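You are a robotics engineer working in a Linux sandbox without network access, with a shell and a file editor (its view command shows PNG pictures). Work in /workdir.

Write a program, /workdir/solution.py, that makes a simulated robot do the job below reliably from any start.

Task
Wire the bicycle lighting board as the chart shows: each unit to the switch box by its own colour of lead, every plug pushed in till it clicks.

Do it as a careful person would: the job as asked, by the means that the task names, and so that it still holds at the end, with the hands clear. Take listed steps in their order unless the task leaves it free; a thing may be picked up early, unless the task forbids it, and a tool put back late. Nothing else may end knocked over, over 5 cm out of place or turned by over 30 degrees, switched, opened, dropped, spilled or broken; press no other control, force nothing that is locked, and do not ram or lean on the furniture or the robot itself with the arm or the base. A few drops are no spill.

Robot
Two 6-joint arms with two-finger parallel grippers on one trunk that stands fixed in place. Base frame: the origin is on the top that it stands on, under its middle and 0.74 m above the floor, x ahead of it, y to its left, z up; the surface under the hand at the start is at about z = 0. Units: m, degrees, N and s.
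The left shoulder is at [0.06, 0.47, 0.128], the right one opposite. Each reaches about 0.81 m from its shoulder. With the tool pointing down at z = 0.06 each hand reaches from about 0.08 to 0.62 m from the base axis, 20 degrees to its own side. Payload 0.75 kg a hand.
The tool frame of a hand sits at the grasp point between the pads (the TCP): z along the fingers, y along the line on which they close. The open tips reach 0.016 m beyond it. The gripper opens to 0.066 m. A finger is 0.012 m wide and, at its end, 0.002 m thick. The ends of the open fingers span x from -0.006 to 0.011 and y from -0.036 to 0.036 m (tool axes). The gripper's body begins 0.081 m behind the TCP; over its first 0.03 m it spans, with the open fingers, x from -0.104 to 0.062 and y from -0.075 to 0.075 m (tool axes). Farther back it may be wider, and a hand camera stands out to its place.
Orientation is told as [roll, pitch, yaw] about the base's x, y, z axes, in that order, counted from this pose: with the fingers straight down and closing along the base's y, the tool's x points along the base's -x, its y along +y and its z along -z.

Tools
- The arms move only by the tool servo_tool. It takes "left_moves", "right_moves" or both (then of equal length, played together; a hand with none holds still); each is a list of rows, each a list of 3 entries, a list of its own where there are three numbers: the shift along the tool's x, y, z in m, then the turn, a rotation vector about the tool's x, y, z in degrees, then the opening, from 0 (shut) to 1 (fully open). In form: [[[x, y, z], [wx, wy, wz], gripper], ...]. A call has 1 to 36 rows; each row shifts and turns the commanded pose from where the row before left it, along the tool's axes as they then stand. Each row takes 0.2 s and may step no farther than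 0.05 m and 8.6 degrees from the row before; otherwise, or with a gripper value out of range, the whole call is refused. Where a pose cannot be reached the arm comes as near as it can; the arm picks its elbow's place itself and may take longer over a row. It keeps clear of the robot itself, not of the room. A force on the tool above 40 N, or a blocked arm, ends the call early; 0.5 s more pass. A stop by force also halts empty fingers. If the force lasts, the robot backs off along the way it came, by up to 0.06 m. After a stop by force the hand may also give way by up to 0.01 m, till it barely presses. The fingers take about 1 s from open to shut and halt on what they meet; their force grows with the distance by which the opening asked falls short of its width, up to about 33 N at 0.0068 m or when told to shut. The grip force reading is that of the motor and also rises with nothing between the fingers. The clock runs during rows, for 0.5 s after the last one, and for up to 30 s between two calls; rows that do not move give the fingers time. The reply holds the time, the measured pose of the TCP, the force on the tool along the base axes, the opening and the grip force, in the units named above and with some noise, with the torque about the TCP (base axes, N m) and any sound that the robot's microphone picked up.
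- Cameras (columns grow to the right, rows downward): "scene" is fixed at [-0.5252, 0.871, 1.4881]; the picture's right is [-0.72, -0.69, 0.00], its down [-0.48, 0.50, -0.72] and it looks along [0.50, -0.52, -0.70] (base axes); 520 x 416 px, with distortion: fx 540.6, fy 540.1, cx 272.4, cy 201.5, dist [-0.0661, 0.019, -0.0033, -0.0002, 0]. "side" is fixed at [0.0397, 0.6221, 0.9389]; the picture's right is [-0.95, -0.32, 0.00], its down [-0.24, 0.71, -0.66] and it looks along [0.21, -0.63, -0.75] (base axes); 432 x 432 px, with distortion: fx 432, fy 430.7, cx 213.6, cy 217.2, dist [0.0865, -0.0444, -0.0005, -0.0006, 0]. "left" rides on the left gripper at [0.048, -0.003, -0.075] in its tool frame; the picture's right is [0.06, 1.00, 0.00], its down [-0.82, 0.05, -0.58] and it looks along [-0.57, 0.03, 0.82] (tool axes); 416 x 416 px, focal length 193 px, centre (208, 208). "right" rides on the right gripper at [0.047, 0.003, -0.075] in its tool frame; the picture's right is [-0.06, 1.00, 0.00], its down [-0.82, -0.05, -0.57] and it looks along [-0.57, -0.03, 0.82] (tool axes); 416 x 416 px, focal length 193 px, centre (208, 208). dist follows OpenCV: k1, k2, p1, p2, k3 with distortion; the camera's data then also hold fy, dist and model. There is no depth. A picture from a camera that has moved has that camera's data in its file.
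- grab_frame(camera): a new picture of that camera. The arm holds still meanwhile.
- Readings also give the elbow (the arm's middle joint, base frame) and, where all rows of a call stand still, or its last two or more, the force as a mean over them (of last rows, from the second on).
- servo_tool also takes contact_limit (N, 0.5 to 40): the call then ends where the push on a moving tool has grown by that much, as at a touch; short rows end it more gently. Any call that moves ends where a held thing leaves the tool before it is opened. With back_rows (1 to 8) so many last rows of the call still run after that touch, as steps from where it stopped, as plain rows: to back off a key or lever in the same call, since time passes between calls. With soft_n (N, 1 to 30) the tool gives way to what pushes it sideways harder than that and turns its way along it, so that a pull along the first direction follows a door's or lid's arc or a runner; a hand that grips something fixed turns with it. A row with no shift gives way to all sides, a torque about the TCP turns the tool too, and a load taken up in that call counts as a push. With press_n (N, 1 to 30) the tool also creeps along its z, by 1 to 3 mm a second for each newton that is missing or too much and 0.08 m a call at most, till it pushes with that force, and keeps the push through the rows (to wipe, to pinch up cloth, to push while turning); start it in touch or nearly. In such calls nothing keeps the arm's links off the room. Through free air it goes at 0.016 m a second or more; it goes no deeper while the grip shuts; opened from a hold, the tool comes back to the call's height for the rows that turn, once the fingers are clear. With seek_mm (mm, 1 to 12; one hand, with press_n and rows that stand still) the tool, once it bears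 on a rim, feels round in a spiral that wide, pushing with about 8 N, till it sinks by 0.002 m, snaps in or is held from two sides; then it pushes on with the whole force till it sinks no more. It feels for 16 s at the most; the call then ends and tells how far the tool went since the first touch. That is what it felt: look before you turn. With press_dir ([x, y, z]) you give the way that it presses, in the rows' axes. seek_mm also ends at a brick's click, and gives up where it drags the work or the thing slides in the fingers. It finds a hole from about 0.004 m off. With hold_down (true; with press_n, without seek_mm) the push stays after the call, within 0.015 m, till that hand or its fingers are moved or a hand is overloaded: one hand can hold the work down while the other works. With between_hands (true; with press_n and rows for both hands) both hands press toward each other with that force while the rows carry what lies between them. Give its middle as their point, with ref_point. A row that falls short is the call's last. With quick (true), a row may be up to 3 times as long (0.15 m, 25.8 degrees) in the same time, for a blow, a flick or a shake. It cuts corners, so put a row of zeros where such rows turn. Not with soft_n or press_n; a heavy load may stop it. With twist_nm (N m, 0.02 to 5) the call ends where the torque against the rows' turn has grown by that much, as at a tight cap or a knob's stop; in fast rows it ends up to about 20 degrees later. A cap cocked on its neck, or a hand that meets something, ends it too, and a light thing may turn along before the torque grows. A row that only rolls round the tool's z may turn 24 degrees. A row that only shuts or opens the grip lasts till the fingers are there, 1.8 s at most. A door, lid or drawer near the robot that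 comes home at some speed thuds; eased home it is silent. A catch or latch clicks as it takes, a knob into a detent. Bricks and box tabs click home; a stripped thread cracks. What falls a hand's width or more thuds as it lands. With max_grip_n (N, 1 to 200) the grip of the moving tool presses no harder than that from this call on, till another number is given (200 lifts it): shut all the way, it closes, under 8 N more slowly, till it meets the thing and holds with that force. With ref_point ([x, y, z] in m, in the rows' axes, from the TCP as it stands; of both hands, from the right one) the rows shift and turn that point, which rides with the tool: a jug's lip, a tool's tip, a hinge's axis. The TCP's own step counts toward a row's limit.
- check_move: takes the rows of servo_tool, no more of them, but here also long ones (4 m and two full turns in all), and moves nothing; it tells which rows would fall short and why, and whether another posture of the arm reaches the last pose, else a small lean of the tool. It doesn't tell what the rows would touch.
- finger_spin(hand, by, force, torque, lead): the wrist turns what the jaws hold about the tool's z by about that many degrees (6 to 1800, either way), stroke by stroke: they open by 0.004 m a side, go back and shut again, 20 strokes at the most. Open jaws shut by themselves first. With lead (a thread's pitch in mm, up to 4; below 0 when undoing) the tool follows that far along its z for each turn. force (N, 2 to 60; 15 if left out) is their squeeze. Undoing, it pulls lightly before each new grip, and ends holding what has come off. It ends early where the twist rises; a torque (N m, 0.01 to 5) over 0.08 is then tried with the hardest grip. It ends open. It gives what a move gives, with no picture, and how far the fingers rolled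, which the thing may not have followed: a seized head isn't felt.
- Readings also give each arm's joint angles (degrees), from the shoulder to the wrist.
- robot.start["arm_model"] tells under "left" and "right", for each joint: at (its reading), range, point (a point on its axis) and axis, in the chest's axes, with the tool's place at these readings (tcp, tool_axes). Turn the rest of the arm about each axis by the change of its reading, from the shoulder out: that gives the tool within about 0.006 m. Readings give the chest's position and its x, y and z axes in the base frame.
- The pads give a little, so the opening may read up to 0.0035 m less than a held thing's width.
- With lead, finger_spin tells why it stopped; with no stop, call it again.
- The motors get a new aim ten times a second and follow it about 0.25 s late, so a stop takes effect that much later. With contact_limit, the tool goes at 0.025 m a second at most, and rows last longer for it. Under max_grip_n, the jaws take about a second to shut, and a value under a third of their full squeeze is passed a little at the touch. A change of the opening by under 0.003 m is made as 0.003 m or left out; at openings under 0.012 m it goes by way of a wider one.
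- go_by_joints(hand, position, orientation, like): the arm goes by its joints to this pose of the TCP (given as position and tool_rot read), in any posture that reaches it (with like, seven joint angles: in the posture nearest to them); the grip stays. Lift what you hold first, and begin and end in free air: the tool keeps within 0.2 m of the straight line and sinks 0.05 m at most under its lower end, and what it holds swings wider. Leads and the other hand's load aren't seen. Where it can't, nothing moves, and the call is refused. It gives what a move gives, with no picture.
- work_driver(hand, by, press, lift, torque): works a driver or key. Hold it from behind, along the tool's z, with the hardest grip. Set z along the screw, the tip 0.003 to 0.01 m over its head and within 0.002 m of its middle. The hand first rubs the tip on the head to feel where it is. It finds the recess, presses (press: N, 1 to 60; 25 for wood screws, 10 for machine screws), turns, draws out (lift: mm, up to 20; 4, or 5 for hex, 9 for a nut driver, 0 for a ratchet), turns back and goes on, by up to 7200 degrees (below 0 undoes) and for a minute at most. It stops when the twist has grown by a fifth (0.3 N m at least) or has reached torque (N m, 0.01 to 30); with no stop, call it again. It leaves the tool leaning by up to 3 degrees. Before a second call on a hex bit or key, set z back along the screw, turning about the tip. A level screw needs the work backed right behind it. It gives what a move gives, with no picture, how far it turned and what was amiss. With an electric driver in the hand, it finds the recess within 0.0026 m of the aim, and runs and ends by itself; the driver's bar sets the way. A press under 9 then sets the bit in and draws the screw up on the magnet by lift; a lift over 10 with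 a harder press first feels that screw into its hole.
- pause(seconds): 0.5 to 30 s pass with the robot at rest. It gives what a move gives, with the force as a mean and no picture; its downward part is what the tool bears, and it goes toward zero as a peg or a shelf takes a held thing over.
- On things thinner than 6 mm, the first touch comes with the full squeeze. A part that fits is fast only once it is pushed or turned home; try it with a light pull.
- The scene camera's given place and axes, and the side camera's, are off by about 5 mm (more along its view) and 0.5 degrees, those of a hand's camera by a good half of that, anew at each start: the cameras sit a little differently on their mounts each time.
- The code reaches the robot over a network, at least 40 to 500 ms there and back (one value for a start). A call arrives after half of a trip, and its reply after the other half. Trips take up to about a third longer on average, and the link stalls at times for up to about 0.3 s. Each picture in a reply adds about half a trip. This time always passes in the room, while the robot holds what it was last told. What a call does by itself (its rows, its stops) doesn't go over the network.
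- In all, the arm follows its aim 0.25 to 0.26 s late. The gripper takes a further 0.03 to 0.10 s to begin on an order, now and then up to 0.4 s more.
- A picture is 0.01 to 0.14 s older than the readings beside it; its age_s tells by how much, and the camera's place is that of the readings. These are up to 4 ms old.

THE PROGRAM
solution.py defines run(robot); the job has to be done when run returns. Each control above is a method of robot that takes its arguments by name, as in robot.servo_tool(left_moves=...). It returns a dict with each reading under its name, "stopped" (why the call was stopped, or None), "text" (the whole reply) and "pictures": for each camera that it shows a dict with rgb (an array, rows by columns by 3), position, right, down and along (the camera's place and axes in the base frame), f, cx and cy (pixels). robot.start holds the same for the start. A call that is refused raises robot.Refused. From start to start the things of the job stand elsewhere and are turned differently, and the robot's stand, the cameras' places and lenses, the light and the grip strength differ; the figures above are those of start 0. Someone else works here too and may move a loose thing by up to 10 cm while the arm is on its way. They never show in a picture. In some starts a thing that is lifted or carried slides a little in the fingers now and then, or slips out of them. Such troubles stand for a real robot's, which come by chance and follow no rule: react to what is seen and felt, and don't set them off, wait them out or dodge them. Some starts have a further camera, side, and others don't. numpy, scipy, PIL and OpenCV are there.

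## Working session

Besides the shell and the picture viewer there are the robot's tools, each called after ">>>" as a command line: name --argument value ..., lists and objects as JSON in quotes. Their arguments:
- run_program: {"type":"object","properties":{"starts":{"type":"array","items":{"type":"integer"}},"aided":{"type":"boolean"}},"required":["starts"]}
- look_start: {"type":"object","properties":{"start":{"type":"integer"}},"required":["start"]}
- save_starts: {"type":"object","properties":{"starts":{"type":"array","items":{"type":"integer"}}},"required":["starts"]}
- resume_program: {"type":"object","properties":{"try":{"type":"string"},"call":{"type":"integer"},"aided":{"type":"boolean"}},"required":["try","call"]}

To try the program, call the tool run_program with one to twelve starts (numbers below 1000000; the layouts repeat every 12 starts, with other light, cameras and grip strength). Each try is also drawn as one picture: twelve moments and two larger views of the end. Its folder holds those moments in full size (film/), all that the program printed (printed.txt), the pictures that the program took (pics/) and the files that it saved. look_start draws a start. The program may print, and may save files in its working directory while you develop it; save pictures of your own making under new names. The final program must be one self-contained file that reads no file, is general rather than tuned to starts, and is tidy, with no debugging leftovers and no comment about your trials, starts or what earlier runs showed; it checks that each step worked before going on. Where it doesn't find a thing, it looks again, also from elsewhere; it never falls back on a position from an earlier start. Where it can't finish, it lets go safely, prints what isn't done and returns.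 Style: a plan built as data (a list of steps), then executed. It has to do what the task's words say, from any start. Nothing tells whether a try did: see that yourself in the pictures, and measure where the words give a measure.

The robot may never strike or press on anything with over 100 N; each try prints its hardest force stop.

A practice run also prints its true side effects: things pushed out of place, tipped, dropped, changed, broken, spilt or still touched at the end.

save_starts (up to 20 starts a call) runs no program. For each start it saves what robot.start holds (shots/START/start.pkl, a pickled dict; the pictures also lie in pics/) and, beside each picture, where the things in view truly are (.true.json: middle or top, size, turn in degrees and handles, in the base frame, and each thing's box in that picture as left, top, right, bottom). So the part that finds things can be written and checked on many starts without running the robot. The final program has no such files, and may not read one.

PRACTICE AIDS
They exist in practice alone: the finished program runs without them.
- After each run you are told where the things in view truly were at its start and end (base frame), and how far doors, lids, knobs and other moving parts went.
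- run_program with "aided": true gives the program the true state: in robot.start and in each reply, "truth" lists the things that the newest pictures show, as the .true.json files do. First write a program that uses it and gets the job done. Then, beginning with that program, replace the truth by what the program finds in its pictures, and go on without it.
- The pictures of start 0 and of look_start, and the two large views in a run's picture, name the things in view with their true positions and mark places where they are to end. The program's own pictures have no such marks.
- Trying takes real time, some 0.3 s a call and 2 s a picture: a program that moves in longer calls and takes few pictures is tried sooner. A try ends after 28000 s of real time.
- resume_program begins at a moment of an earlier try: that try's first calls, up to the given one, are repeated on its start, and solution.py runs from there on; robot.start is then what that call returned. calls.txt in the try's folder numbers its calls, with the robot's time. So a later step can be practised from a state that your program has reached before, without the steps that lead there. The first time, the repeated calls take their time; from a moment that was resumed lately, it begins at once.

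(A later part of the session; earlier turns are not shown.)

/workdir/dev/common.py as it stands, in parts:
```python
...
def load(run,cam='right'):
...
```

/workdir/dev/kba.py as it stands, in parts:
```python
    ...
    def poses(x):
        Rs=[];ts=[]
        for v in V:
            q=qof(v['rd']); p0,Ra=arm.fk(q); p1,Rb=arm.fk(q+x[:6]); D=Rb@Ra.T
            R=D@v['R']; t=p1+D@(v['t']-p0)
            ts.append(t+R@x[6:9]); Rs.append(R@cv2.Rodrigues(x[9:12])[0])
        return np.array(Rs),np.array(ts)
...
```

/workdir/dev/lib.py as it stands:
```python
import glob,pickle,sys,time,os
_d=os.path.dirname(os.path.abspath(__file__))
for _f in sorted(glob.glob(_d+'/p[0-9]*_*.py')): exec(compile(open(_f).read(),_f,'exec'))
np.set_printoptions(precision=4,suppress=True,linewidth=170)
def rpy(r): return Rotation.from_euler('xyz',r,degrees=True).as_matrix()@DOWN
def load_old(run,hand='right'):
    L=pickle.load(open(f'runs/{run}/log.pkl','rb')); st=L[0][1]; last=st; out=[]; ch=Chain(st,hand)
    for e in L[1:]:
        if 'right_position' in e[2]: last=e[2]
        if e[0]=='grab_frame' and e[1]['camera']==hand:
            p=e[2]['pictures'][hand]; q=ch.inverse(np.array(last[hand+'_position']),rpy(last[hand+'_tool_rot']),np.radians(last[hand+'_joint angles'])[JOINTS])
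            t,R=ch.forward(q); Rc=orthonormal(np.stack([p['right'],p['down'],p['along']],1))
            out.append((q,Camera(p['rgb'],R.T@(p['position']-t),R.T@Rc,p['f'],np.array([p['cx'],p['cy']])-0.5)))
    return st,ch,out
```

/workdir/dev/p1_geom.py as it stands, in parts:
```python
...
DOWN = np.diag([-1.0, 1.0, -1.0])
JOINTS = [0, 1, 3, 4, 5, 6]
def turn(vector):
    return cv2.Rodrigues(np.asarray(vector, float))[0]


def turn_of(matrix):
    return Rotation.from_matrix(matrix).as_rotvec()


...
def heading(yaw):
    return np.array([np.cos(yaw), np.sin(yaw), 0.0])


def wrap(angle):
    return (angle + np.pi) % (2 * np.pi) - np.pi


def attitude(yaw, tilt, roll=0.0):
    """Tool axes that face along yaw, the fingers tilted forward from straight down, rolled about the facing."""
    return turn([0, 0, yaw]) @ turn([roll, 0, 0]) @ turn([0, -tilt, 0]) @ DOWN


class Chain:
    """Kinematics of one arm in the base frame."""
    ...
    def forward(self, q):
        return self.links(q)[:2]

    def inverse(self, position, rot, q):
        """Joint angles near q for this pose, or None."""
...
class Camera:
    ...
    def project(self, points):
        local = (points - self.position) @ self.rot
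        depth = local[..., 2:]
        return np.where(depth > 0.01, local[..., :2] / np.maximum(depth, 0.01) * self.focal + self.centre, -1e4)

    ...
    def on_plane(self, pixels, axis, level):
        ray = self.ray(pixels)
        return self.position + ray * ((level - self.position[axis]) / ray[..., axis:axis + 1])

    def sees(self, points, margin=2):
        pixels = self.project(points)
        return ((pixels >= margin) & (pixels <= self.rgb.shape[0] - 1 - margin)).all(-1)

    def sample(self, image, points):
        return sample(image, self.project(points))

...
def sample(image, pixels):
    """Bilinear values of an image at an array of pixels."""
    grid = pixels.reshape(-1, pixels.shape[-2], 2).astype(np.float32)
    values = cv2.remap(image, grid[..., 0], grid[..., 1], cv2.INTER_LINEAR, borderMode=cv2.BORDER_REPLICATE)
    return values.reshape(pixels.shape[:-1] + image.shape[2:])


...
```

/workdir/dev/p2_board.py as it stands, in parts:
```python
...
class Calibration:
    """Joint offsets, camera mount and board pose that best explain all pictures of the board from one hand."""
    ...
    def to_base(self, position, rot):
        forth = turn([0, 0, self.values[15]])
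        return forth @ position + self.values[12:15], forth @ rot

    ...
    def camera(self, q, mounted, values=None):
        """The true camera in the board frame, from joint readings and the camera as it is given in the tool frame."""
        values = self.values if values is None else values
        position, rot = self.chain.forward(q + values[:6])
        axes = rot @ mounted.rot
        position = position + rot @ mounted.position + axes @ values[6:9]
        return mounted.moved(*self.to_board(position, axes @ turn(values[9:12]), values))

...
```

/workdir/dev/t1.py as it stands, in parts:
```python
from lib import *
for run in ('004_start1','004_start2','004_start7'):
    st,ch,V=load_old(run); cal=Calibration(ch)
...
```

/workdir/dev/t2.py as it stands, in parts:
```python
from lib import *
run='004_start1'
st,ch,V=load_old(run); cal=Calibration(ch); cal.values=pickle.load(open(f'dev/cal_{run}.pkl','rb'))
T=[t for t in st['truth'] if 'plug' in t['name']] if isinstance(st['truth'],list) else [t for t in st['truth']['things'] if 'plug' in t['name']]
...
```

View /workdir/dev/a.png

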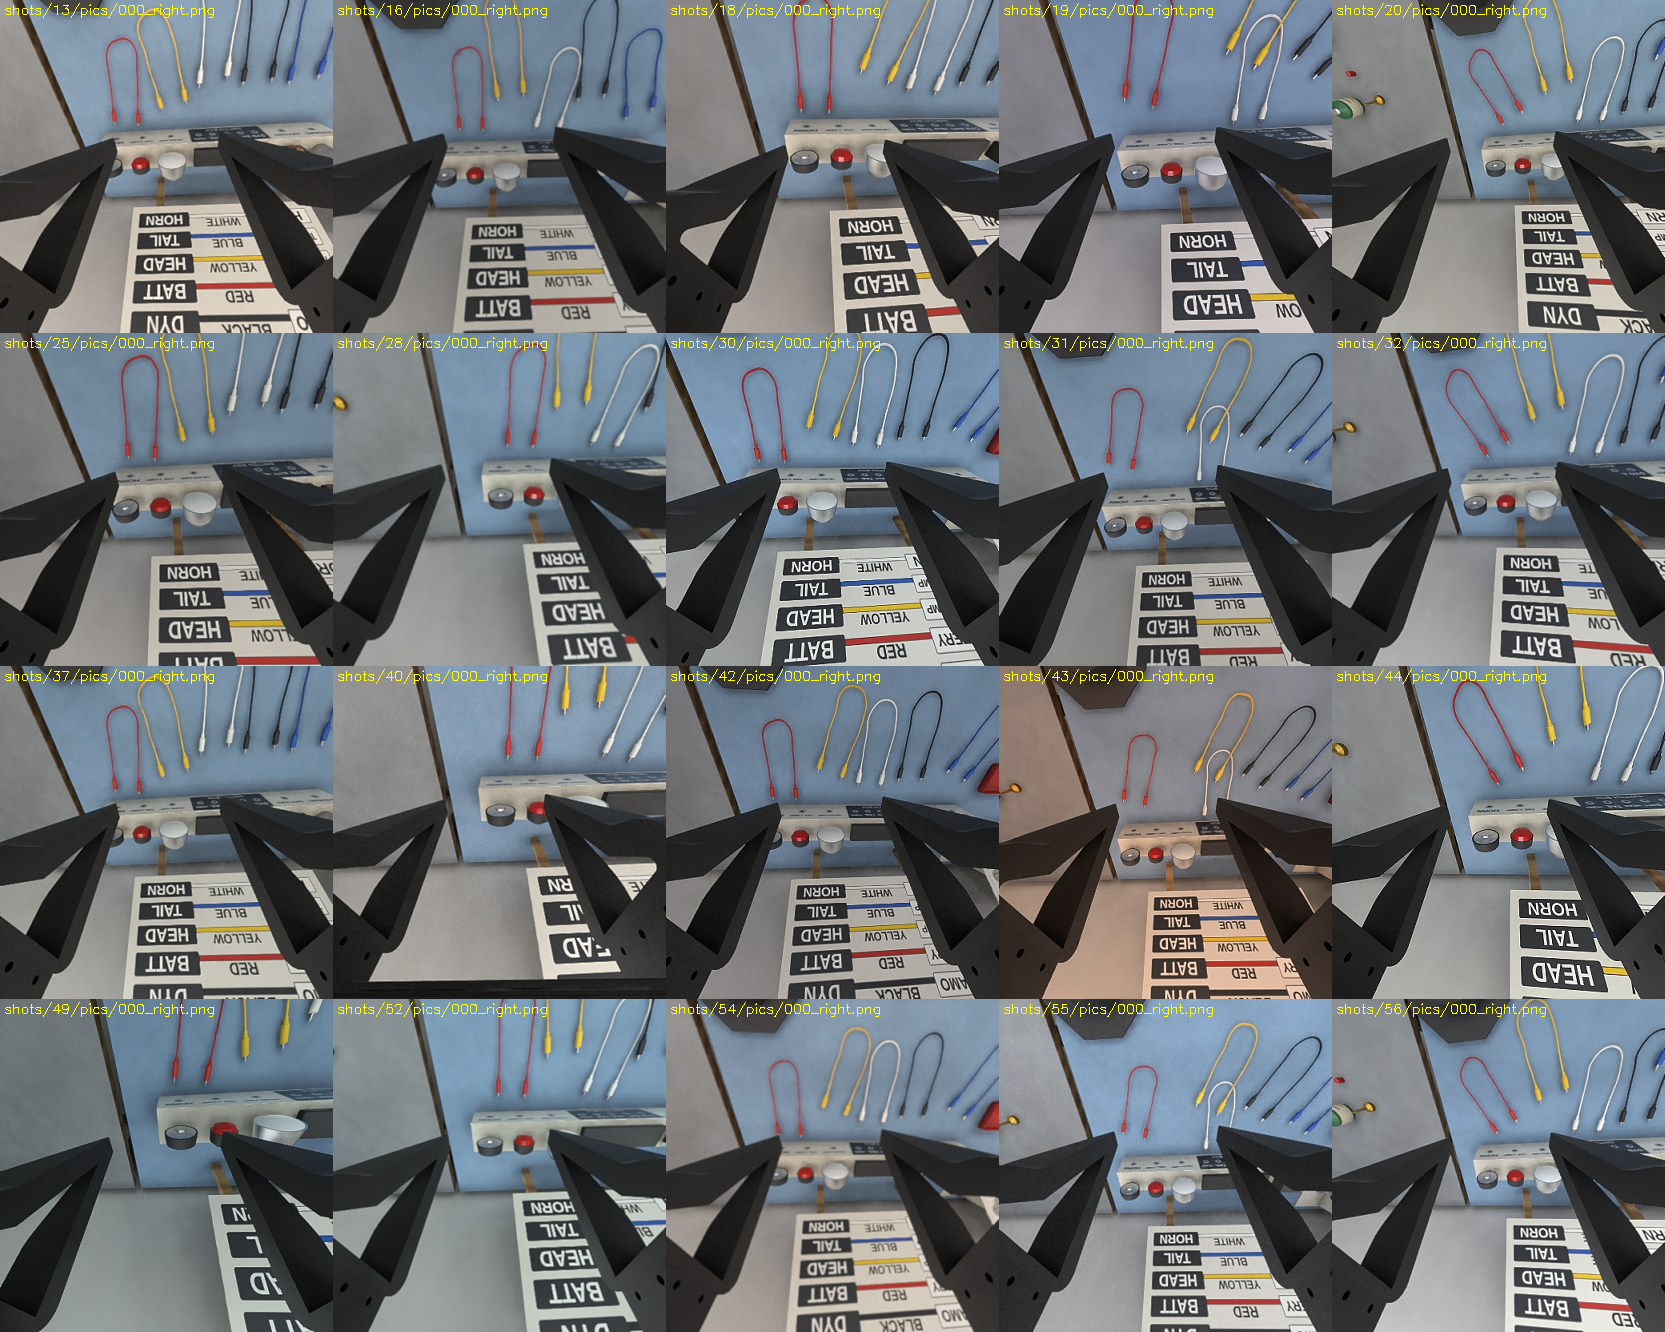

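```bash
cd /workdir; cat > dev/t3.py <<'E'
from lib import *
import json
D={}
for d in sorted(glob.glob('shots/*')):
    im=cv2.imread(d+'/pics/000_right.png')[...,::-1].astype(np.float32); T=json.load(open(d+'/pics/000_right.true.json'))['things']
    b=cv2.GaussianBlur(im,(0,0),0.7)
    for t in T:
        if 'plug' in t['name'] and 'box' in t:
            l,tp,r,bt=t['box']
            if l<5 or r>410 or tp<5 or bt>160: continue
            u,v=(l+r)//2,(tp+bt)//2
            bg=np.median(im[max(v-25,0):v+15,max(u-25,0):u+25].reshape(-1,3),0)
            p=b[v-3:v+4,u-3:u+4].reshape(-1,3); dd=np.abs(np.log(p/bg)).sum(1); f=p[np.argsort(-dd)[4:12]].mean(0)
            D.setdefault(t['name'],[]).append(np.r_[f/bg,bg,int(d.split('/')[1])])
for k,v in D.items():
    v=np.array(v); print(k,len(v)); L=np.log(v[:,:3]); F=np.c_[v[:,:3],L[:,1],L[:,0]-L[:,1],L[:,2]-L[:,1]]
    for p in (0,5,50,95,100): print('   ',p,np.percentile(F,p,axis=0).round(2))
    print('   43',F[v[:,-1]==43].round(2),v[v[:,-1]==43][:,3:6])
print(np.percentile(np.concatenate([np.array(v)[:,3:6] for v in D.values()]),[0,50,100],axis=0))
E
python3 dev/t3.py
```

```text
black plug 43
    0 [ 0.29  0.26  0.24 -1.35  0.07 -0.12]
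    5 [ 0.31  0.28  0.26 -1.26  0.08 -0.1 ]
    50 [ 0.37  0.33  0.31 -1.12  0.12 -0.07]
    95 [ 0.44  0.39  0.37 -0.94  0.16 -0.03]
    100 [ 0.46  0.41  0.39 -0.89  0.17 -0.  ]
   43 [[ 0.4   0.33  0.3  -1.1   0.17 -0.1 ]
 [ 0.41  0.35  0.31 -1.06  0.16 -0.1 ]] [[128. 128. 133.]
 [126. 125. 129.]]
white plug 48
    0 [ 1.54  1.32  1.14  0.28  0.16 -0.19]
    5 [ 1.82  1.51  1.28  0.41  0.17 -0.18]
    50 [ 1.95  1.6   1.36  0.47  0.19 -0.17]
    95 [ 2.04  1.69  1.43  0.52  0.2  -0.15]
    100 [ 2.09  1.72  1.45  0.54  0.21 -0.12]
   43 [] []
yellow plug 64
    0 [ 1.49  1.04  0.24  0.04  0.21 -1.48]
    5 [ 1.58  1.14  0.28  0.13  0.3  -1.43]
    50 [ 1.84  1.3   0.37  0.27  0.35 -1.26]
    95 [ 1.96  1.38  0.44  0.33  0.37 -1.06]
    100 [ 2.    1.41  0.48  0.35  0.38 -1.  ]
   43 [[ 1.85  1.37  0.43  0.31  0.3  -1.16]
 [ 1.83  1.34  0.41  0.29  0.32 -1.19]] [[127. 125. 125.]
 [129. 129. 131.]]
red plug 42
    0 [ 1.15  0.34  0.29 -1.08  1.07 -0.21]
    5 [ 1.22  0.37  0.31 -1.01  1.08 -0.19]
    50 [ 1.42  0.45  0.38 -0.81  1.16 -0.17]
    95 [ 1.51  0.48  0.42 -0.73  1.25 -0.15]
    100 [ 1.56  0.49  0.43 -0.71  1.26 -0.12]
   43 [] []
blue plug 20
    0 [ 0.34  0.46  0.69 -0.79 -0.35  0.37]
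    5 [ 0.36  0.46  0.71 -0.78 -0.31  0.37]
    50 [ 0.39  0.51  0.79 -0.66 -0.27  0.44]
    95 [ 0.46  0.6   0.9  -0.51 -0.2   0.46]
    100 [ 0.48  0.6   0.93 -0.51 -0.18  0.47]
   43 [[ 0.37  0.47  0.74 -0.75 -0.24  0.45]] [[126. 127. 133.]]
[[ 92.  109.5 125. ]
 [118.  140.  160. ]
 [168.  193.  223. ]]
```

```bash
cd /workdir; cat > dev/p3_plugs.py <<'E'


# Colours relative to the table top beside them, with the range of shading in which each is met.
TINTS = {"black": ((0.37, 0.33, 0.31), 0.2, 1.25), "red": ((1.42, 0.45, 0.38), 0.55, 1.15),
         "yellow": ((1.84, 1.30, 0.37), 0.55, 1.15), "blue": ((0.39, 0.51, 0.79), 0.55, 1.25),
         "white": ((1.95, 1.60, 1.36), 0.72, 1.25), "table": ((1.0, 1.0, 1.0), 0.66, 1.12)}
BARREL_R, BARREL_HALF, PLUG_HALF = 0.006, 0.013, 0.023
TIP_ROW = 155


def table_colour(camera, rgb):
    """The colour that the bare table would have at each pixel."""
    rows, columns = np.mgrid[:rgb.shape[0], :rgb.shape[1]]
    pixels = np.stack([columns, rows], -1)[:TIP_ROW:3, ::3].reshape(-1, 2)
    points = camera.on_plane(pixels, 2, 0.0)
    bare = (camera.ray(pixels)[:, 2] < 0) & (abs(points[:, 0] + 0.185) < 0.175) & (abs(points[:, 1] + 0.03) < 0.33)
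    pixels = pixels[bare] if bare.sum() > 200 else pixels

    def terms(u, v):
        u, v = u / 208.0 - 1, v / 208.0 - 0.4
        return np.stack([np.ones_like(u), u, v, u * u, u * v, v * v], -1)

    values, basis = np.log(rgb[pixels[:, 1], pixels[:, 0]] + 1), terms(*pixels.T)
    fitted = np.median(values, 0)
    for tolerance in (0.2, 0.12, 0.08, 0.06):
        weight = 1 / (1 + (np.linalg.norm(values - fitted, axis=1, keepdims=True) / tolerance) ** 2) ** 2
        factors = np.linalg.solve(basis.T @ (basis * weight) + np.diag([0, 1, 1, 3, 3, 3]), basis.T @ (values * weight))
        fitted = basis @ factors
    return np.exp(np.clip(terms(columns, rows) @ factors, fitted.min(0), fitted.max(0))).astype(np.float32)


def colour_maps(camera):
    """For each lead colour and the table, how surely each pixel shows it (0.5 on its outline)."""
    rgb = cv2.GaussianBlur(camera.rgb.astype(np.float32), (0, 0), 0.6)
    ratio, gaps = rgb / table_colour(camera, rgb), []
    for tint, darkest, brightest in TINTS.values():
        tint = np.array(tint, np.float32)
        shade = np.clip(ratio @ tint / (tint @ tint), darkest, brightest)
        gaps.append(np.linalg.norm(ratio - shade[..., None] * tint, axis=-1) + 0.01)
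    rivals = [np.min(gaps[:k] + gaps[k + 1:], 0) for k in range(len(gaps))]
    return {name: rival / (rival + gap) for name, gap, rival in zip(TINTS, gaps, rivals)}


def axis_of(poses):
    """Unit vectors toward the pin; a plug's pose is the barrel's middle (x, y, z), its yaw and its rise."""
    yaw, rise = poses[..., 3], poses[..., 4]
    return np.stack([np.cos(yaw) * np.cos(rise), np.sin(yaw) * np.cos(rise), np.sin(rise)], -1)


def outline_samples():
    """Rows of: place along the plug, across it and up its rim, the outward way along and across, and weight."""
    rows = []
    for side in (-1, 1):
        rows += [(s, side * BARREL_R, 0, 0, side, 1.0) for s in np.linspace(-0.011, 0.011, 6)]
        rows += [(s, side * r, 0, 0, side, 0.7) for s, r in ((-0.0175, 0.0034), (-0.0205, 0.0029))]
        rows += [(BARREL_HALF, side * w, np.sqrt(BARREL_R ** 2 - w ** 2), 1, 0, 1.6) for w in (0.0012, 0.003, 0.0043)]
        rows.append((-BARREL_HALF, side * 0.005, -0.0033, -1, 0.5 * side, 1.0))
    return np.array(rows)


OUTLINE = outline_samples()


def plug_fit(camera, sure, poses, samples=OUTLINE):
    """How well plugs at these poses fill their outlines in a colour map and stay within them; 1 is perfect."""
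    centre, axis = poses[:, None, :3], axis_of(poses)[:, None]
    along, across, up, out_along, out_across, weight = samples.T[:, :, None]
    view = centre + along * axis - camera.position
    distance = np.linalg.norm(view, axis=-1, keepdims=True)
    side = np.cross(axis, view / distance)
    sine = np.maximum(np.linalg.norm(side, axis=-1, keepdims=True), 0.2)
    side /= sine
    rim = np.cross(axis, side) * np.sign((view * axis).sum(-1, keepdims=True))
    edge = centre + along * axis + across * side + up * rim
    outward = (out_along * axis / sine + out_across * side) * np.clip(distance / camera.focal, 0.0006, 0.0014)
    inside = np.mean([camera.sample(sure, edge - k * outward) for k in (0.5, 1.2, 2.0)], 0)
    outside = np.mean([camera.sample(sure, edge + k * outward) for k in (0.5, 1.2, 2.0)], 0)
    return (inside - outside) @ weight[:, 0] / weight.sum()


def climb(score, start, spread, rounds=7, count=150):
    """Maximises a batched score by sampling ever closer round the best guesses."""
    random, best, spread = np.random.default_rng(0), np.array(start, float), np.array(spread, float)
    for _ in range(rounds):
        tries = best + random.normal(size=(count, len(best))) * spread
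        tries[0] = best
        elite = tries[np.argsort(-score(tries))[:count // 10]]
        best, spread = elite.mean(0), 0.25 * spread + 0.9 * elite.std(0)
    return best, float(score(best[None])[0])


def lying_plugs(camera, sure, least=0.35):
    """Poses and scores of the plugs of one colour that lie on the table in front of the board."""
    cell = 0.002
    x, y = np.meshgrid(np.arange(-0.40, -0.004, cell), np.arange(-0.42, 0.40, cell), indexing="ij")
    points = np.stack([x, y, np.full_like(x, BARREL_R)], -1)
    shown = camera.sees(points, 4) & (camera.project(points)[..., 1] < TIP_ROW)
    blobs = cv2.GaussianBlur((camera.sample(sure, points) > 0.5) * shown.astype(np.float32), (0, 0), 0.004 / cell)
    found = []
    for _ in range(8):
        at = np.unravel_index(blobs.argmax(), blobs.shape)
        if blobs[at] < 0.55:
            break
        blobs[np.hypot(x - x[at], y - y[at]) < 0.018] = 0
        starts = np.array([[*(points[at] + s * heading(yaw)), yaw, 0] for yaw in np.radians(np.arange(0, 360, 10))
                           for s in (-0.006, -0.003, 0, 0.003, 0.006)])
        first = starts[plug_fit(camera, sure, starts).argmax()]
        pose, score = max((climb(lambda p: plug_fit(camera, sure, p), first + [0, 0, 0, flip, 0], [0.002, 0.002, 0, 0.1, 0])
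                           for flip in (0, np.pi)), key=lambda fit: fit[1])
        ends = pose[:3] + np.outer([-PLUG_HALF, PLUG_HALF - 0.005], axis_of(pose))
        if score > least and camera.sees(ends).all() and all(np.linalg.norm(pose[:2] - other[:2]) > 0.009 for other, _ in found):
            pose[3] = wrap(pose[3])
            found.append((pose, score))
    return found
E
cat > dev/t4.py <<'E'
from lib import *
for run in ('004_start1','004_start2','004_start7'):
    st,ch,V=load_old(run); cal=Calibration(ch); cal.values=pickle.load(open(f'dev/cal_{run}.pkl','rb'))
    T=[t for t in st['truth'] if 'plug' in t['name']]
    E=[];t0=time.time()
    for k,v in enumerate(V[:29]):
        cam=cal.camera(*v); M=colour_maps(cam)
        for c in list(TINTS)[:5]:
            for pose,s in lying_plugs(cam,M[c],0.2):
                p,_=cal.to_base(pose[:3]-0.007*axis_of(pose),np.eye(3))
                t=min((t for t in T if t['name'].startswith(c)),key=lambda t:np.linalg.norm(p-t['centre']))
                if np.linalg.norm(p-t['centre'])>0.02: print('false',run,k,c,pose,s); continue
                E.append(np.r_[p[:2],t['centre'][:2],np.degrees(wrap(pose[3]+cal.values[15]-np.radians(t['yaw']-90))),s,np.linalg.norm(pose[:3]-cam.position),list(TINTS).index(c)])
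    E=np.array(E); a=E[:,:2]-[0.06,-0.47]; b=E[:,2:4]-[0.06,-0.47]; th=np.median(np.arctan2(b[:,1],b[:,0])-np.arctan2(a[:,1],a[:,0])); e=(a@turn([0,0,th])[:2,:2].T-b)*1000
    print(run,len(E),time.time()-t0,'waist',np.degrees(th))
    for c in range(5):
        m=E[:,-1]==c; print('  ',list(TINTS)[c],m.sum(),'mean',e[m].mean(0).round(1),'sd',e[m].std(0).round(1),'yaw',(E[m,4]+np.degrees(th)).mean().round(1),E[m,4].std().round(1),'score',np.percentile(E[m,5],[0,20,50,100]).round(2))
E
python3 dev/t4.py
```

```text
false 004_start1 0 black [-0.0561 -0.421   0.006   1.7524  0.    ] 0.24915938694594486
false 004_start1 0 black [-0.0444 -0.4208  0.006   1.7882  0.    ] 0.2583647712387822
false 004_start1 0 black [-0.0285 -0.4206  0.006   1.7596  0.    ] 0.2489244029716109
false 004_start1 0 black [-0.0089 -0.4209  0.006   1.8182  0.    ] 0.24574965882030403
false 004_start1 0 black [-0.1021 -0.4214  0.006   1.7168  0.    ] 0.24615911191160034
false 004_start1 0 black [-0.0865 -0.4213  0.006   1.6271  0.    ] 0.25875984770104743
false 004_start1 1 black [-0.0629 -0.4095  0.006  -3.0942  0.    ] 0.2858171494621219
false 004_start1 1 black [-0.0933 -0.4098  0.006  -3.0944  0.    ] 0.2829601928365953
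false 004_start1 1 black [-0.0695 -0.4196  0.006   1.7294  0.    ] 0.2338310582281062
false 004_start1 2 black [-0.0134 -0.4196  0.006   2.0782  0.    ] 0.2472392177265702
false 004_start1 2 black [-0.0575 -0.4115  0.006  -0.0655  0.    ] 0.21783229674805296
false 004_start1 2 black [ 0.0029 -0.4111  0.006  -0.0775  0.    ] 0.2339747246693481
false 004_start1 12 black [-0.1225  0.0883  0.006   1.7289  0.    ] 0.359644773444443
false 004_start1 12 red [-0.0562  0.3118  0.006   0.0137  0.    ] 0.21565517444502227
false 004_start1 12 red [-0.0488  0.3257  0.006  -0.8325  0.    ] 0.2559980628165332
false 004_start1 12 red [-0.0499  0.3623  0.006   0.5308  0.    ] 0.20568889695586579
false 004_start1 13 black [-0.0756  0.2971  0.006   3.14    0.    ] 0.2180652699687264
false 004_start1 13 black [-0.0625  0.2997  0.006   0.2491  0.    ] 0.2703932781111111
false 004_start1 13 red [-0.0566  0.3156  0.006  -0.0255  0.    ] 0.26963773098858923
false 004_start1 14 black [-0.0702  0.2986  0.006   0.069   0.    ] 0.23410567618680725
false 004_start1 14 black [-0.1217  0.306   0.006  -1.3306  0.    ] 0.24439496657049117
false 004_start1 14 red [-0.1133  0.3244  0.006   2.3168  0.    ] 0.22822697302608783
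false 004_start1 16 red [-0.1119  0.3165  0.006  -3.0487  0.    ] 0.23490593966209528
false 004_start1 16 red [-0.1118  0.3288  0.006   3.0509  0.    ] 0.22826604725736563
false 004_start1 16 red [-0.1092  0.3512  0.006  -3.0327  0.    ] 0.2177665558728305
false 004_start1 16 red [-0.1091  0.3695  0.006  -2.9795  0.    ] 0.22097019512544983
false 004_start1 17 red [-0.0557  0.3132  0.006  -0.7356  0.    ] 0.2597142629551165
false 004_start1 17 red [-0.047   0.322   0.006  -0.7328  0.    ] 0.2833308281772065
false 004_start1 17 red [-0.0471  0.3487  0.006   0.4592  0.    ] 0.2296336956999519
false 004_start1 17 red [-0.0383  0.3297  0.006  -1.648   0.    ] 0.28581988867936714
false 004_start1 18 red [-0.1039  0.3359  0.006   2.7167  0.    ] 0.20843359150669794
false 004_start1 18 red [-0.0964  0.3832  0.006  -2.5752  0.    ] 0.20312132708954092
false 004_start1 19 red [-0.0572  0.3124  0.006  -0.4852  0.    ] 0.25281901476961194
false 004_start1 19 red [-0.0473  0.3149  0.006  -2.1279  0.    ] 0.28805968504060403
false 004_start1 27 black [-0.071  -0.4196  0.006   1.9512  0.    ] 0.22980604868269333
false 004_start1 27 black [-0.0536 -0.4191  0.006   2.0089  0.    ] 0.23333844158685568
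004_start1 71 8.058642864227295 waist 0.3949923205117098
   black 11 mean [-1.4 -0.9] sd [2.3 1.1] yaw 0.1 70.4 score [0.26 0.52 0.61 0.71]
   red 22 mean [-0.5  1.9] sd [0.7 0.7] yaw 7.7 34.2 score [0.28 0.53 0.55 0.59]
   yellow 23 mean [ 0.4 -1.7] sd [1.3 0.8] yaw 14.6 48.2 score [0.24 0.54 0.56 0.65]
   blue 6 mean [-0.9 -1.2] sd [0.9 0.6] yaw -0.8 0.2 score [0.57 0.57 0.59 0.62]
   white 9 mean [1.2 0.7] sd [1.7 0.7] yaw -36.2 68.6 score [0.32 0.45 0.69 0.75]
false 004_start2 0 black [-0.0375 -0.4213  0.006   1.7489  0.    ] 0.26377279492038674
false 004_start2 0 black [-0.0588 -0.4214  0.006   1.6803  0.    ] 0.26484897648068995
false 004_start2 0 black [-0.0853 -0.4216  0.006   1.657   0.    ] 0.2562354814374086
false 004_start2 0 black [-0.0121 -0.4215  0.006   1.7775  0.    ] 0.22767845450928717
false 004_start2 0 black [-0.1049 -0.4217  0.006   1.5568  0.    ] 0.24096615843926417
false 004_start2 0 black [-0.0677 -0.4124  0.006  -0.0724  0.    ] 0.22288220364487532
false 004_start2 1 black [-0.1051 -0.4097  0.006  -0.0796  0.    ] 0.28133801969163347
false 004_start2 1 black [-0.0623 -0.4095  0.006  -0.1143  0.    ] 0.28740087524056435
false 004_start2 1 black [-0.1275 -0.4099  0.006  -3.0565  0.    ] 0.271892772705266
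false 004_start2 1 black [-0.0244 -0.4091  0.006  -3.0815  0.    ] 0.2872808226807551
false 004_start2 1 black [-0.0932 -0.4096  0.006  -3.0754  0.    ] 0.27447411226052226
false 004_start2 2 black [-0.0459 -0.42    0.006   2.0381  0.    ] 0.24751347077615338
false 004_start2 2 black [-0.0222 -0.4196  0.006   2.0899  0.    ] 0.24906431279624958
false 004_start2 2 black [-0.0681 -0.4115  0.006  -3.0814  0.    ] 0.2225036362581181
false 004_start2 13 black [-0.0781  0.2965  0.006   0.0197  0.    ] 0.221665966917168
false 004_start2 13 black [-0.0634  0.299   0.006   0.137   0.    ] 0.2893092279519999
false 004_start2 13 red [-0.0585  0.3116  0.006   0.028   0.    ] 0.25166106630455365
false 004_start2 14 black [-0.0712  0.2974  0.006   0.0991  0.    ] 0.24101827124303038
false 004_start2 14 black [-0.1121  0.3003  0.006   2.9102  0.    ] 0.2743960658483433
false 004_start2 16 red [-0.112   0.3087  0.006   3.0742  0.    ] 0.2770312870993759
false 004_start2 16 red [-0.1112  0.3296  0.006  -3.0974  0.    ] 0.22944750275575757
false 004_start2 16 red [-0.1093  0.3626  0.006  -3.0736  0.    ] 0.21630544328328336
false 004_start2 16 red [-0.1122  0.3968  0.006   3.0468  0.    ] 0.28231168651219574
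false 004_start2 18 black [-0.1176  0.3032  0.006   2.902   0.    ] 0.20831434679866742
false 004_start2 18 red [-0.1049  0.3346  0.006   2.6903  0.    ] 0.22768536052017505
false 004_start2 18 red [-0.0965  0.3882  0.006  -2.5661  0.    ] 0.2168164761228995
false 004_start2 27 black [-0.0839 -0.4195  0.006   1.9024  0.    ] 0.23640768517824737
false 004_start2 27 black [-0.0743 -0.4194  0.006   1.9417  0.    ] 0.23994959382848308
false 004_start2 27 black [-0.0617 -0.4104  0.006  -3.0528  0.    ] 0.26491402462124825
004_start2 91 9.64709186553955 waist 0.4825080546802122
   black 8 mean [-7.2 -7. ] sd [0.7 0.9] yaw -21.7 55.1 score [0.29 0.56 0.61 0.72]
   red 32 mean [-9.7 -6.6] sd [0.8 1.1] yaw -0.8 0.4 score [0.51 0.55 0.57 0.65]
   yellow 8 mean [-8.2 -6.9] sd [2.4 1.2] yaw 41.7 74.4 score [0.25 0.38 0.54 0.62]
   blue 13 mean [-5.7 -7.7] sd [0.7 0.7] yaw -0.3 0.4 score [0.54 0.58 0.6  0.66]
   white 30 mean [-7.5 -6.6] sd [0.6 0.5] yaw -0.2 0.9 score [0.45 0.62 0.68 0.77]
false 004_start7 0 black [-0.1521 -0.4212  0.006   1.6194  0.    ] 0.2520748425952413
false 004_start7 0 black [-0.1134 -0.4214  0.006   1.67    0.    ] 0.2585351204104496
false 004_start7 0 black [-0.1299 -0.4215  0.006   1.6483  0.    ] 0.2540850942446427
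false 004_start7 0 black [-0.095  -0.4214  0.006   1.7231  0.    ] 0.2512025064929868
false 004_start7 0 black [-0.0778 -0.4215  0.006   1.7473  0.    ] 0.26244204147069744
false 004_start7 0 black [-0.0617 -0.4217  0.006   1.7578  0.    ] 0.2565936001977235
false 004_start7 0 black [-0.0245 -0.4219  0.006   1.8479  0.    ] 0.24146876907484102
false 004_start7 1 black [-0.1718 -0.4088  0.006  -0.11    0.    ] 0.2911848333297354
false 004_start7 1 black [-0.114  -0.4094  0.006  -0.1292  0.    ] 0.2793785690358191
false 004_start7 1 black [-0.1317 -0.4092  0.006  -3.0805  0.    ] 0.27293674647808075
false 004_start7 2 black [-0.0718 -0.4198  0.006   2.0843  0.    ] 0.24779486080462282
false 004_start7 2 black [-0.0859 -0.4112  0.006  -3.0997  0.    ] 0.2257093625764052
false 004_start7 5 white [-0.0569 -0.07    0.006   0.1235  0.    ] 0.4792933231149096
false 004_start7 6 black [-0.0374 -0.4078  0.006  -0.122   0.    ] 0.24661390731732052
false 004_start7 6 black [-0.0121 -0.408   0.006  -3.0307  0.    ] 0.22964043587897762
false 004_start7 8 black [-0.0616  0.2981  0.006   0.1749  0.    ] 0.2821243725378405
false 004_start7 12 red [-0.0521  0.3176  0.006  -0.6177  0.    ] 0.25614232321580255
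false 004_start7 12 red [-0.0391  0.3306  0.006  -1.5588  0.    ] 0.22928310456601056
false 004_start7 13 black [-0.1183  0.2991  0.006  -1.1939  0.    ] 0.250647483929766
false 004_start7 13 red [-0.1116  0.3139  0.006   3.08    0.    ] 0.2000300766843738
false 004_start7 13 red [-0.1117  0.323   0.006   2.5864  0.    ] 0.22767685150558298
false 004_start7 13 red [-0.1161  0.3393  0.006  -1.8453  0.    ] 0.20104045014489783
false 004_start7 14 black [-0.121   0.3007  0.006   2.8459  0.    ] 0.2541907635432753
false 004_start7 14 black [-0.0675  0.2982  0.006   0.2227  0.    ] 0.24767004794469388
false 004_start7 14 red [-0.1033  0.3373  0.006   2.8606  0.    ] 0.21138593148101462
false 004_start7 14 blue [-0.083   0.2227  0.006  -0.5174  0.    ] 0.5551743760253444
false 004_start7 14 white [-0.0441 -0.0651  0.006  -0.0289  0.    ] 0.5137944141346398
false 004_start7 16 red [-0.1108  0.317   0.006  -3.0542  0.    ] 0.23120913293325543
false 004_start7 17 red [-0.0434  0.3359  0.006   0.5067  0.    ] 0.21717456908840124
false 004_start7 17 red [-0.0558  0.3125  0.006  -0.7117  0.    ] 0.24948648656859548
false 004_start7 18 black [-0.1248  0.0934  0.006  -0.5788  0.    ] 0.6693349891539776
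false 004_start7 18 black [-0.1209  0.3037  0.006  -1.2118  0.    ] 0.2577391095798124
false 004_start7 18 black [-0.1117  0.3004  0.006   2.9461  0.    ] 0.23631970685991377
false 004_start7 18 black [-0.1249  0.3372  0.006   1.4096  0.    ] 0.21648779742871269
false 004_start7 18 red [-0.1106  0.3247  0.006   2.3578  0.    ] 0.2022444921912569
false 004_start7 18 red [-0.1025  0.3328  0.006   2.6491  0.    ] 0.20737527107650586
false 004_start7 18 blue [-0.0834  0.2244  0.006  -0.5101  0.    ] 0.5851653286001899
false 004_start7 18 blue [-0.1151  0.1704  0.006  -0.5156  0.    ] 0.5834700546481393
false 004_start7 19 red [-0.0829  0.3061  0.006   0.3045  0.    ] 0.31195144389163365
false 004_start7 23 black [-0.1724  0.0481  0.006   2.2244  0.    ] 0.22213205757946003
false 004_start7 27 black [-0.1304 -0.4098  0.006  -3.0769  0.    ] 0.26947122213966923
false 004_start7 27 black [-0.1505 -0.4097  0.006  -3.0712  0.    ] 0.24467405372045256
004_start7 91 9.034174680709839 waist -1.7040125331921
   black 23 mean [-4.3 -2. ] sd [3.5 3.4] yaw -5.2 50.2 score [0.23 0.55 0.61 0.74]
   red 20 mean [-15.1  -3.2] sd [1.  1.2] yaw -1.6 0.5 score [0.51 0.55 0.56 0.62]
   yellow 18 mean [-7.7 -3.1] sd [1.1 2.2] yaw -10.7 37.5 score [0.31 0.55 0.58 0.63]
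   blue 17 mean [-2.6 -4.8] sd [1.1 1.2] yaw 8.2 37.8 score [0.28 0.52 0.57 0.62]
   white 13 mean [-8.1 -8.4] sd [0.8 0.8] yaw -1.2 1.5 score [0.51 0.64 0.68 0.75]
```

```bash
cd /workdir; cat dev/p1_geom.py > solution.py; cat >> solution.py <<'E'
import pickle
np.set_printoptions(precision=4,suppress=True,linewidth=170)
def rpy(r): return Rotation.from_euler('xyz',r,degrees=True).as_matrix()@DOWN
def run(robot):
    out=[]
    for h,sg in (('right',1),('left',-1)):
        ch=Chain(robot.start,h)
        def meas(r): return ch.inverse(np.array(r[h+'_position']),rpy(r[h+'_tool_rot']),np.radians(r[h+'_joint angles'])[JOINTS])
        q=meas(robot.start); qc=q.copy()
        def to(qn,hold=0,**k):
            nonlocal qc
            p0,Ra=ch.forward(qc); p1,Rb=ch.forward(qn); rv=turn_of(Ra.T@Rb)
            n=int(max(1,np.ceil(np.linalg.norm(p1-p0)/0.025),np.ceil(np.degrees(np.linalg.norm(rv))/6)))
            rows=[[((Ra@turn(rv*i/n)).T@(p1-p0)/n).tolist(),(np.degrees(rv)/n).tolist(),1] for i in range(n)]+[[[0,0,0],[0,0,0],1]]*hold
            r=robot.servo_tool(**{h+'_moves':rows},**k); qc=qn; out.append((h,qc.copy(),meas(r),r)); return r
        for p in ([0.3,-0.45,0.1],[0.38,-0.3,0.1],[0.2,-0.2,0.06],[0.38,-0.15,0.1],[0.36,-0.03,0.1]):
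            if h=='left' and p[1]<-0.25: continue
            q0=ch.inverse(np.array(p)*[1,sg,1],attitude(0,np.radians(15)),qc); to(q0)
            for d in (1,-1):
                to(q0-d*np.radians(2)); 
                for k in range(4): to(q0-d*np.radians(2)+d*np.radians(1)*(k+1))
                for k in range(3): to(qc+d*np.radians(0.15))
                to(qc,hold=4)
            to(q0)
        to(ch.inverse(np.array([0.3,-0.4*sg,0.25]),attitude(0,np.radians(15)),qc))
    h='right'; ch=Chain(robot.start,h)
    r=robot.go_by_joints(hand='right',position=[0.2,-0.22,0.05],orientation=[0,-15,0]); print(r['text'])
    qc=ch.inverse(np.array([0.2,-0.22,0.05]),rpy([0,-15,0]),meas(r))
    def show(n,r): print(n,r['right_position'],r['right_tool_rot'],r['right_wrist_force'],r['stopped'],'cmd',ch.forward(qc)[0],r['time_s'])
    show('zero',to(qc))
    r=to(ch.inverse(np.array([0.2,-0.22,-0.01]),rpy([0,-15,0]),qc),contact_limit=5); show('touch',r); print(r['text'])
    show('zero',to(qc,hold=3))
    show('up',to(ch.inverse(np.array([0.2,-0.22,0.03]),rpy([0,-15,0]),qc),hold=2))
    pickle.dump(out,open('log.pkl','wb'))
E
```

```text
(no output)
```

>>> run_program --starts '[2,7]' --aided true

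```text
start 2: the program ran to its end; ended at 199 s after 167 calls; force stops 0; side effects: none; picture: runs/007_start2/film.png
truly, at the start (base frame, m): blue lead middle [0.218, 0.015, 0.003]; blue plug middle [0.311, 0.061, 0.006], turned 98.0 degrees; blue plug middle [0.32, -0.002, 0.006], turned 98.0 degrees; black lead middle [0.195, -0.099, 0.003]; black plug middle [0.287, -0.048, 0.006], turned 101.0 degrees; black plug middle [0.299, -0.111, 0.006], turned 101.0 degrees; white lead middle [0.237, -0.214, 0.003]; white plug middle [0.332, -0.17, 0.006], turned 97.0 degrees; white plug middle [0.34, -0.233, 0.006], turned 97.0 degrees; yellow lead middle [0.179, -0.318, 0.003]; yellow plug middle [0.265, -0.259, 0.006], turned 107.0 degrees; yellow plug middle [0.284, -0.321, 0.006], turned 106.0 degrees; red lead middle [0.257, -0.331, 0.004]; red plug middle [0.35, -0.283, 0.006], turned 100.0 degrees; red plug middle [0.361, -0.347, 0.006], turned 100.0 degrees; thumb lever middle [0.246, 0.386, 0.056], turned to -0.0 degrees (shut 0.0, open 24.0)
truly, at the end (base frame, m): blue lead middle [0.218, 0.015, 0.003]; blue plug middle [0.311, 0.061, 0.006], turned 98.0 degrees; blue plug middle [0.32, -0.002, 0.006], turned 98.0 degrees; black lead middle [0.195, -0.099, 0.003]; black plug middle [0.287, -0.048, 0.006], turned 101.0 degrees; black plug middle [0.299, -0.111, 0.006], turned 101.0 degrees; white lead middle [0.237, -0.216, 0.003]; white plug middle [0.331, -0.17, 0.006], turned 98.0 degrees; white plug middle [0.34, -0.233, 0.006], turned 97.0 degrees; yellow lead middle [0.179, -0.318, 0.003]; yellow plug middle [0.265, -0.259, 0.006], turned 107.0 degrees; yellow plug middle [0.284, -0.321, 0.006], turned 106.0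 degrees; red lead middle [0.257, -0.331, 0.004]; red plug middle [0.35, -0.283, 0.006], turned 100.0 degrees; red plug middle [0.361, -0.347, 0.006], turned 100.0 degrees; thumb lever middle [0.246, 0.386, 0.056], turned to -0.0 degrees (shut 0.0, open 24.0)
truly, parts that move: thumb lever turns from 0 (shut) to 24 (open) degrees: -0 at the start, -0 to -0 on the way, -0 at the end
time_s: 192.9
left_position: [0.3012, 0.3992, 0.2475]
left_tool_rot: [0.5, -14.7, 0.0]
left_wrist_force: [2.8, -0.3, 0.1]
left_ft_torque: [0.02, -0.25, 0.02]
left_grip_width: 0.066
left_grasp_force: 0.0
left_joint angles: [20.9, -29.4, 0.0, 115.2, -5.7, 80.6, 21.2]
left_elbow: [-0.029, 0.5039, 0.4189]
right_position: [0.1999, -0.2214, 0.0499]
right_tool_rot: [-0.2, -14.7, -0.4]
right_wrist_force: [0.1, 0.1, 3.2]
right_ft_torque: [-0.1, 0.06, -0.09]
right_grip_width: 0.066
right_grasp_force: 0.1
right_joint angles: [70.3, -5.2, 0.0, 134.2, -18.9, 47.8, 83.0]
right_elbow: [0.0713, -0.4399, 0.4321]
chest position: [-0.0, -0.0, 0.1279]
chest axes: [[1.0, 0.0, 0.0], [0.0, 1.0, 0.0], [0.0, 0.0, 1.0]]
zero [0.1999, -0.2209, 0.049] [-0.2, -14.8, -0.3] [1.5, 1.2, 2.8] None cmd [ 0.2  -0.22  0.05] 193.8
touch [0.1993, -0.2215, 0.0192] [-0.1, -15.0, -0.1] [0.7, 0.3, 0.6] stopped in row 2 (right hand): the force on the tool changed by as much as was asked; the commanded pose now lies on the row's line, as far along as the tool got cmd [ 0.2  -0.22 -0.01] 196.2
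time_s: 196.2
left_position: [0.3012, 0.3996, 0.2476]
left_tool_rot: [0.5, -14.7, 0.0]
left_wrist_force: [1.8, -1.2, 0.9]
left_ft_torque: [0.13, 0.12, 0.02]
left_grip_width: 0.066
left_grasp_force: 0.0
left_joint angles: [20.8, -29.4, 0.0, 115.2, -5.7, 80.7, 21.1]
left_elbow: [-0.029, 0.5039, 0.4189]
right_position: [0.1993, -0.2215, 0.0192]
right_tool_rot: [-0.1, -15.0, -0.1]
right_wrist_force: [0.7, 0.3, 0.6]
right_ft_torque: [0.15, 0.03, -0.02]
right_grip_width: 0.066
right_grasp_force: 0.1
right_joint angles: [70.6, -0.6, 0.0, 136.8, -21.8, 41.0, 86.8]
right_elbow: [0.079, -0.417, 0.4291]
right joints allow a turn about the tool's z of: [90.0, -260.0]
chest position: [-0.0, -0.0, 0.1279]
chest axes: [[1.0, 0.0, 0.0], [0.0, 1.0, 0.0], [0.0, 0.0, 1.0]]
stopped in row 2 (right hand): the force on the tool changed by as much as was asked; the commanded pose now lies on the row's line, as far along as the tool got
zero [0.1987, -0.2232, 0.0195] [-0.7, -14.8, -0.1] [-0.8, -1.7, -1.2] None cmd [ 0.2  -0.22 -0.01] 197.7
up [0.1984, -0.2252, 0.0547] [-1.7, -14.5, 0.2] [0.6, -0.6, -5.1] None cmd [ 0.2  -0.22  0.03] 199.3

start 7: the program ran to its end; ended at 176 s after 167 calls; force stops 0; side effects: none; picture: runs/007_start7/film.png
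truly, at the start (base frame, m): blue lead middle [0.282, 0.092, 0.003]; blue plug middle [0.384, 0.07, 0.006], turned 60.0 degrees; blue plug middle [0.352, 0.015, 0.006], turned 60.0 degrees; black lead middle [0.241, -0.037, 0.003]; black plug middle [0.342, -0.064, 0.006], turned 57.0 degrees; black plug middle [0.307, -0.118, 0.006], turned 57.0 degrees; white lead middle [0.325, -0.191, 0.003]; white plug middle [0.424, -0.158, 0.006], turned 90.0 degrees; white plug middle [0.424, -0.222, 0.006], turned 90.0 degrees; yellow lead middle [0.215, -0.181, 0.003]; yellow plug middle [0.318, -0.193, 0.006], turned 65.0 degrees; yellow plug middle [0.291, -0.251, 0.006], turned 65.0 degrees; red lead middle [0.278, -0.404, 0.003]; red plug middle [0.383, -0.404, 0.006], turned 72.0 degrees; red plug middle [0.363, -0.465, 0.006], turned 72.0 degrees; thumb lever middle [0.296, 0.386, 0.056], turned to -0.0 degrees (shut 0.0, open 24.0)
truly, at the end (base frame, m): blue lead middle [0.282, 0.092, 0.003]; blue plug middle [0.384, 0.07, 0.006], turned 60.0 degrees; blue plug middle [0.352, 0.015, 0.006], turned 60.0 degrees; black lead middle [0.241, -0.037, 0.003]; black plug middle [0.342, -0.064, 0.006], turned 57.0 degrees; black plug middle [0.307, -0.118, 0.006], turned 57.0 degrees; white lead middle [0.325, -0.191, 0.003]; white plug middle [0.424, -0.158, 0.006], turned 90.0 degrees; white plug middle [0.424, -0.222, 0.006], turned 90.0 degrees; yellow lead middle [0.215, -0.181, 0.003]; yellow plug middle [0.318, -0.193, 0.006], turned 65.0 degrees; yellow plug middle [0.291, -0.251, 0.006], turned 65.0 degrees; red lead middle [0.278, -0.404, 0.003]; red plug middle [0.363, -0.465, 0.006], turned 72.0 degrees; thumb lever middle [0.296, 0.386, 0.056], turned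 to -0.0 degrees (shut 0.0, open 24.0); bell parts board middle [0.388, 0.54, 0.01], turned -90.0 degrees
truly, parts that move: thumb lever turns from 0 (shut) to 24 (open) degrees: -0 at the start, -0 to -0 on the way, -0 at the end
time_s: 169.6
left_position: [0.3005, 0.3994, 0.2481]
left_tool_rot: [0.3, -15.1, -0.4]
left_wrist_force: [3.0, -2.4, 0.2]
left_ft_torque: [0.0, -0.22, 0.0]
left_grip_width: 0.066
left_grasp_force: 0.1
left_joint angles: [20.6, -29.9, 0.0, 115.5, -5.5, 80.4, 20.5]
left_elbow: [-0.031, 0.504, 0.418]
right_position: [0.2003, -0.2209, 0.0498]
right_tool_rot: [-0.3, -14.7, 0.1]
right_wrist_force: [0.2, -0.1, 3.6]
right_ft_torque: [-0.18, 0.08, -0.09]
right_grip_width: 0.066
right_grasp_force: 0.0
right_joint angles: [70.3, -5.0, 0.0, 134.1, -18.9, 47.7, 82.5]
right_elbow: [0.0711, -0.4389, 0.432]
chest position: [-0.0001, -0.0001, 0.128]
chest axes: [[1.0, 0.0, 0.0], [0.0, 1.0, 0.0], [0.0, 0.0, 1.0]]
zero [0.1998, -0.2217, 0.0489] [-0.4, -14.7, -0.2] [0.0, -0.3, 2.9] None cmd [ 0.2  -0.22  0.05] 170.4
touch [0.1995, -0.2219, 0.0182] [-0.2, -15.1, -0.1] [0.0, 0.5, 0.0] stopped in row 3 (right hand): the force on the tool changed by as much as was asked; the commanded pose now lies on the row's line, as far along as the tool got cmd [ 0.2  -0.22 -0.01] 172.8
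time_s: 172.8
left_position: [0.3002, 0.3996, 0.248]
left_tool_rot: [0.3, -15.0, -0.4]
left_wrist_force: [0.4, -0.8, -0.3]
left_ft_torque: [0.11, 0.03, 0.02]
left_grip_width: 0.066
left_grasp_force: 0.0
left_joint angles: [20.6, -29.9, 0.0, 115.5, -5.4, 80.4, 20.5]
left_elbow: [-0.0321, 0.5041, 0.4181]
right_position: [0.1995, -0.2219, 0.0182]
right_tool_rot: [-0.2, -15.1, -0.1]
right_wrist_force: [0.0, 0.5, 0.0]
right_ft_torque: [0.38, -0.02, 0.11]
right_grip_width: 0.066
right_grasp_force: 0.2
right_joint angles: [70.7, -0.4, 0.0, 136.9, -22.2, 40.8, 87.3]
right_elbow: [0.0792, -0.4159, 0.4279]
right joints allow a turn about the tool's z of: [90.0, -260.0]
chest position: [-0.0001, -0.0001, 0.128]
chest axes: [[1.0, 0.0, 0.0], [0.0, 1.0, 0.0], [0.0, 0.0, 1.0]]
stopped in row 3 (right hand): the force on the tool changed by as much as was asked; the commanded pose now lies on the row's line, as far along as the tool got
zero [0.1989, -0.2225, 0.0185] [-0.5, -15.0, -0.3] [-0.2, -0.3, -0.5] None cmd [ 0.2  -0.22 -0.01] 174.2
up [0.1976, -0.2253, 0.0527] [-1.4, -14.5, 0.6] [0.1, 1.6, -5.9] None cmd [ 0.2  -0.22  0.03] 175.6
```

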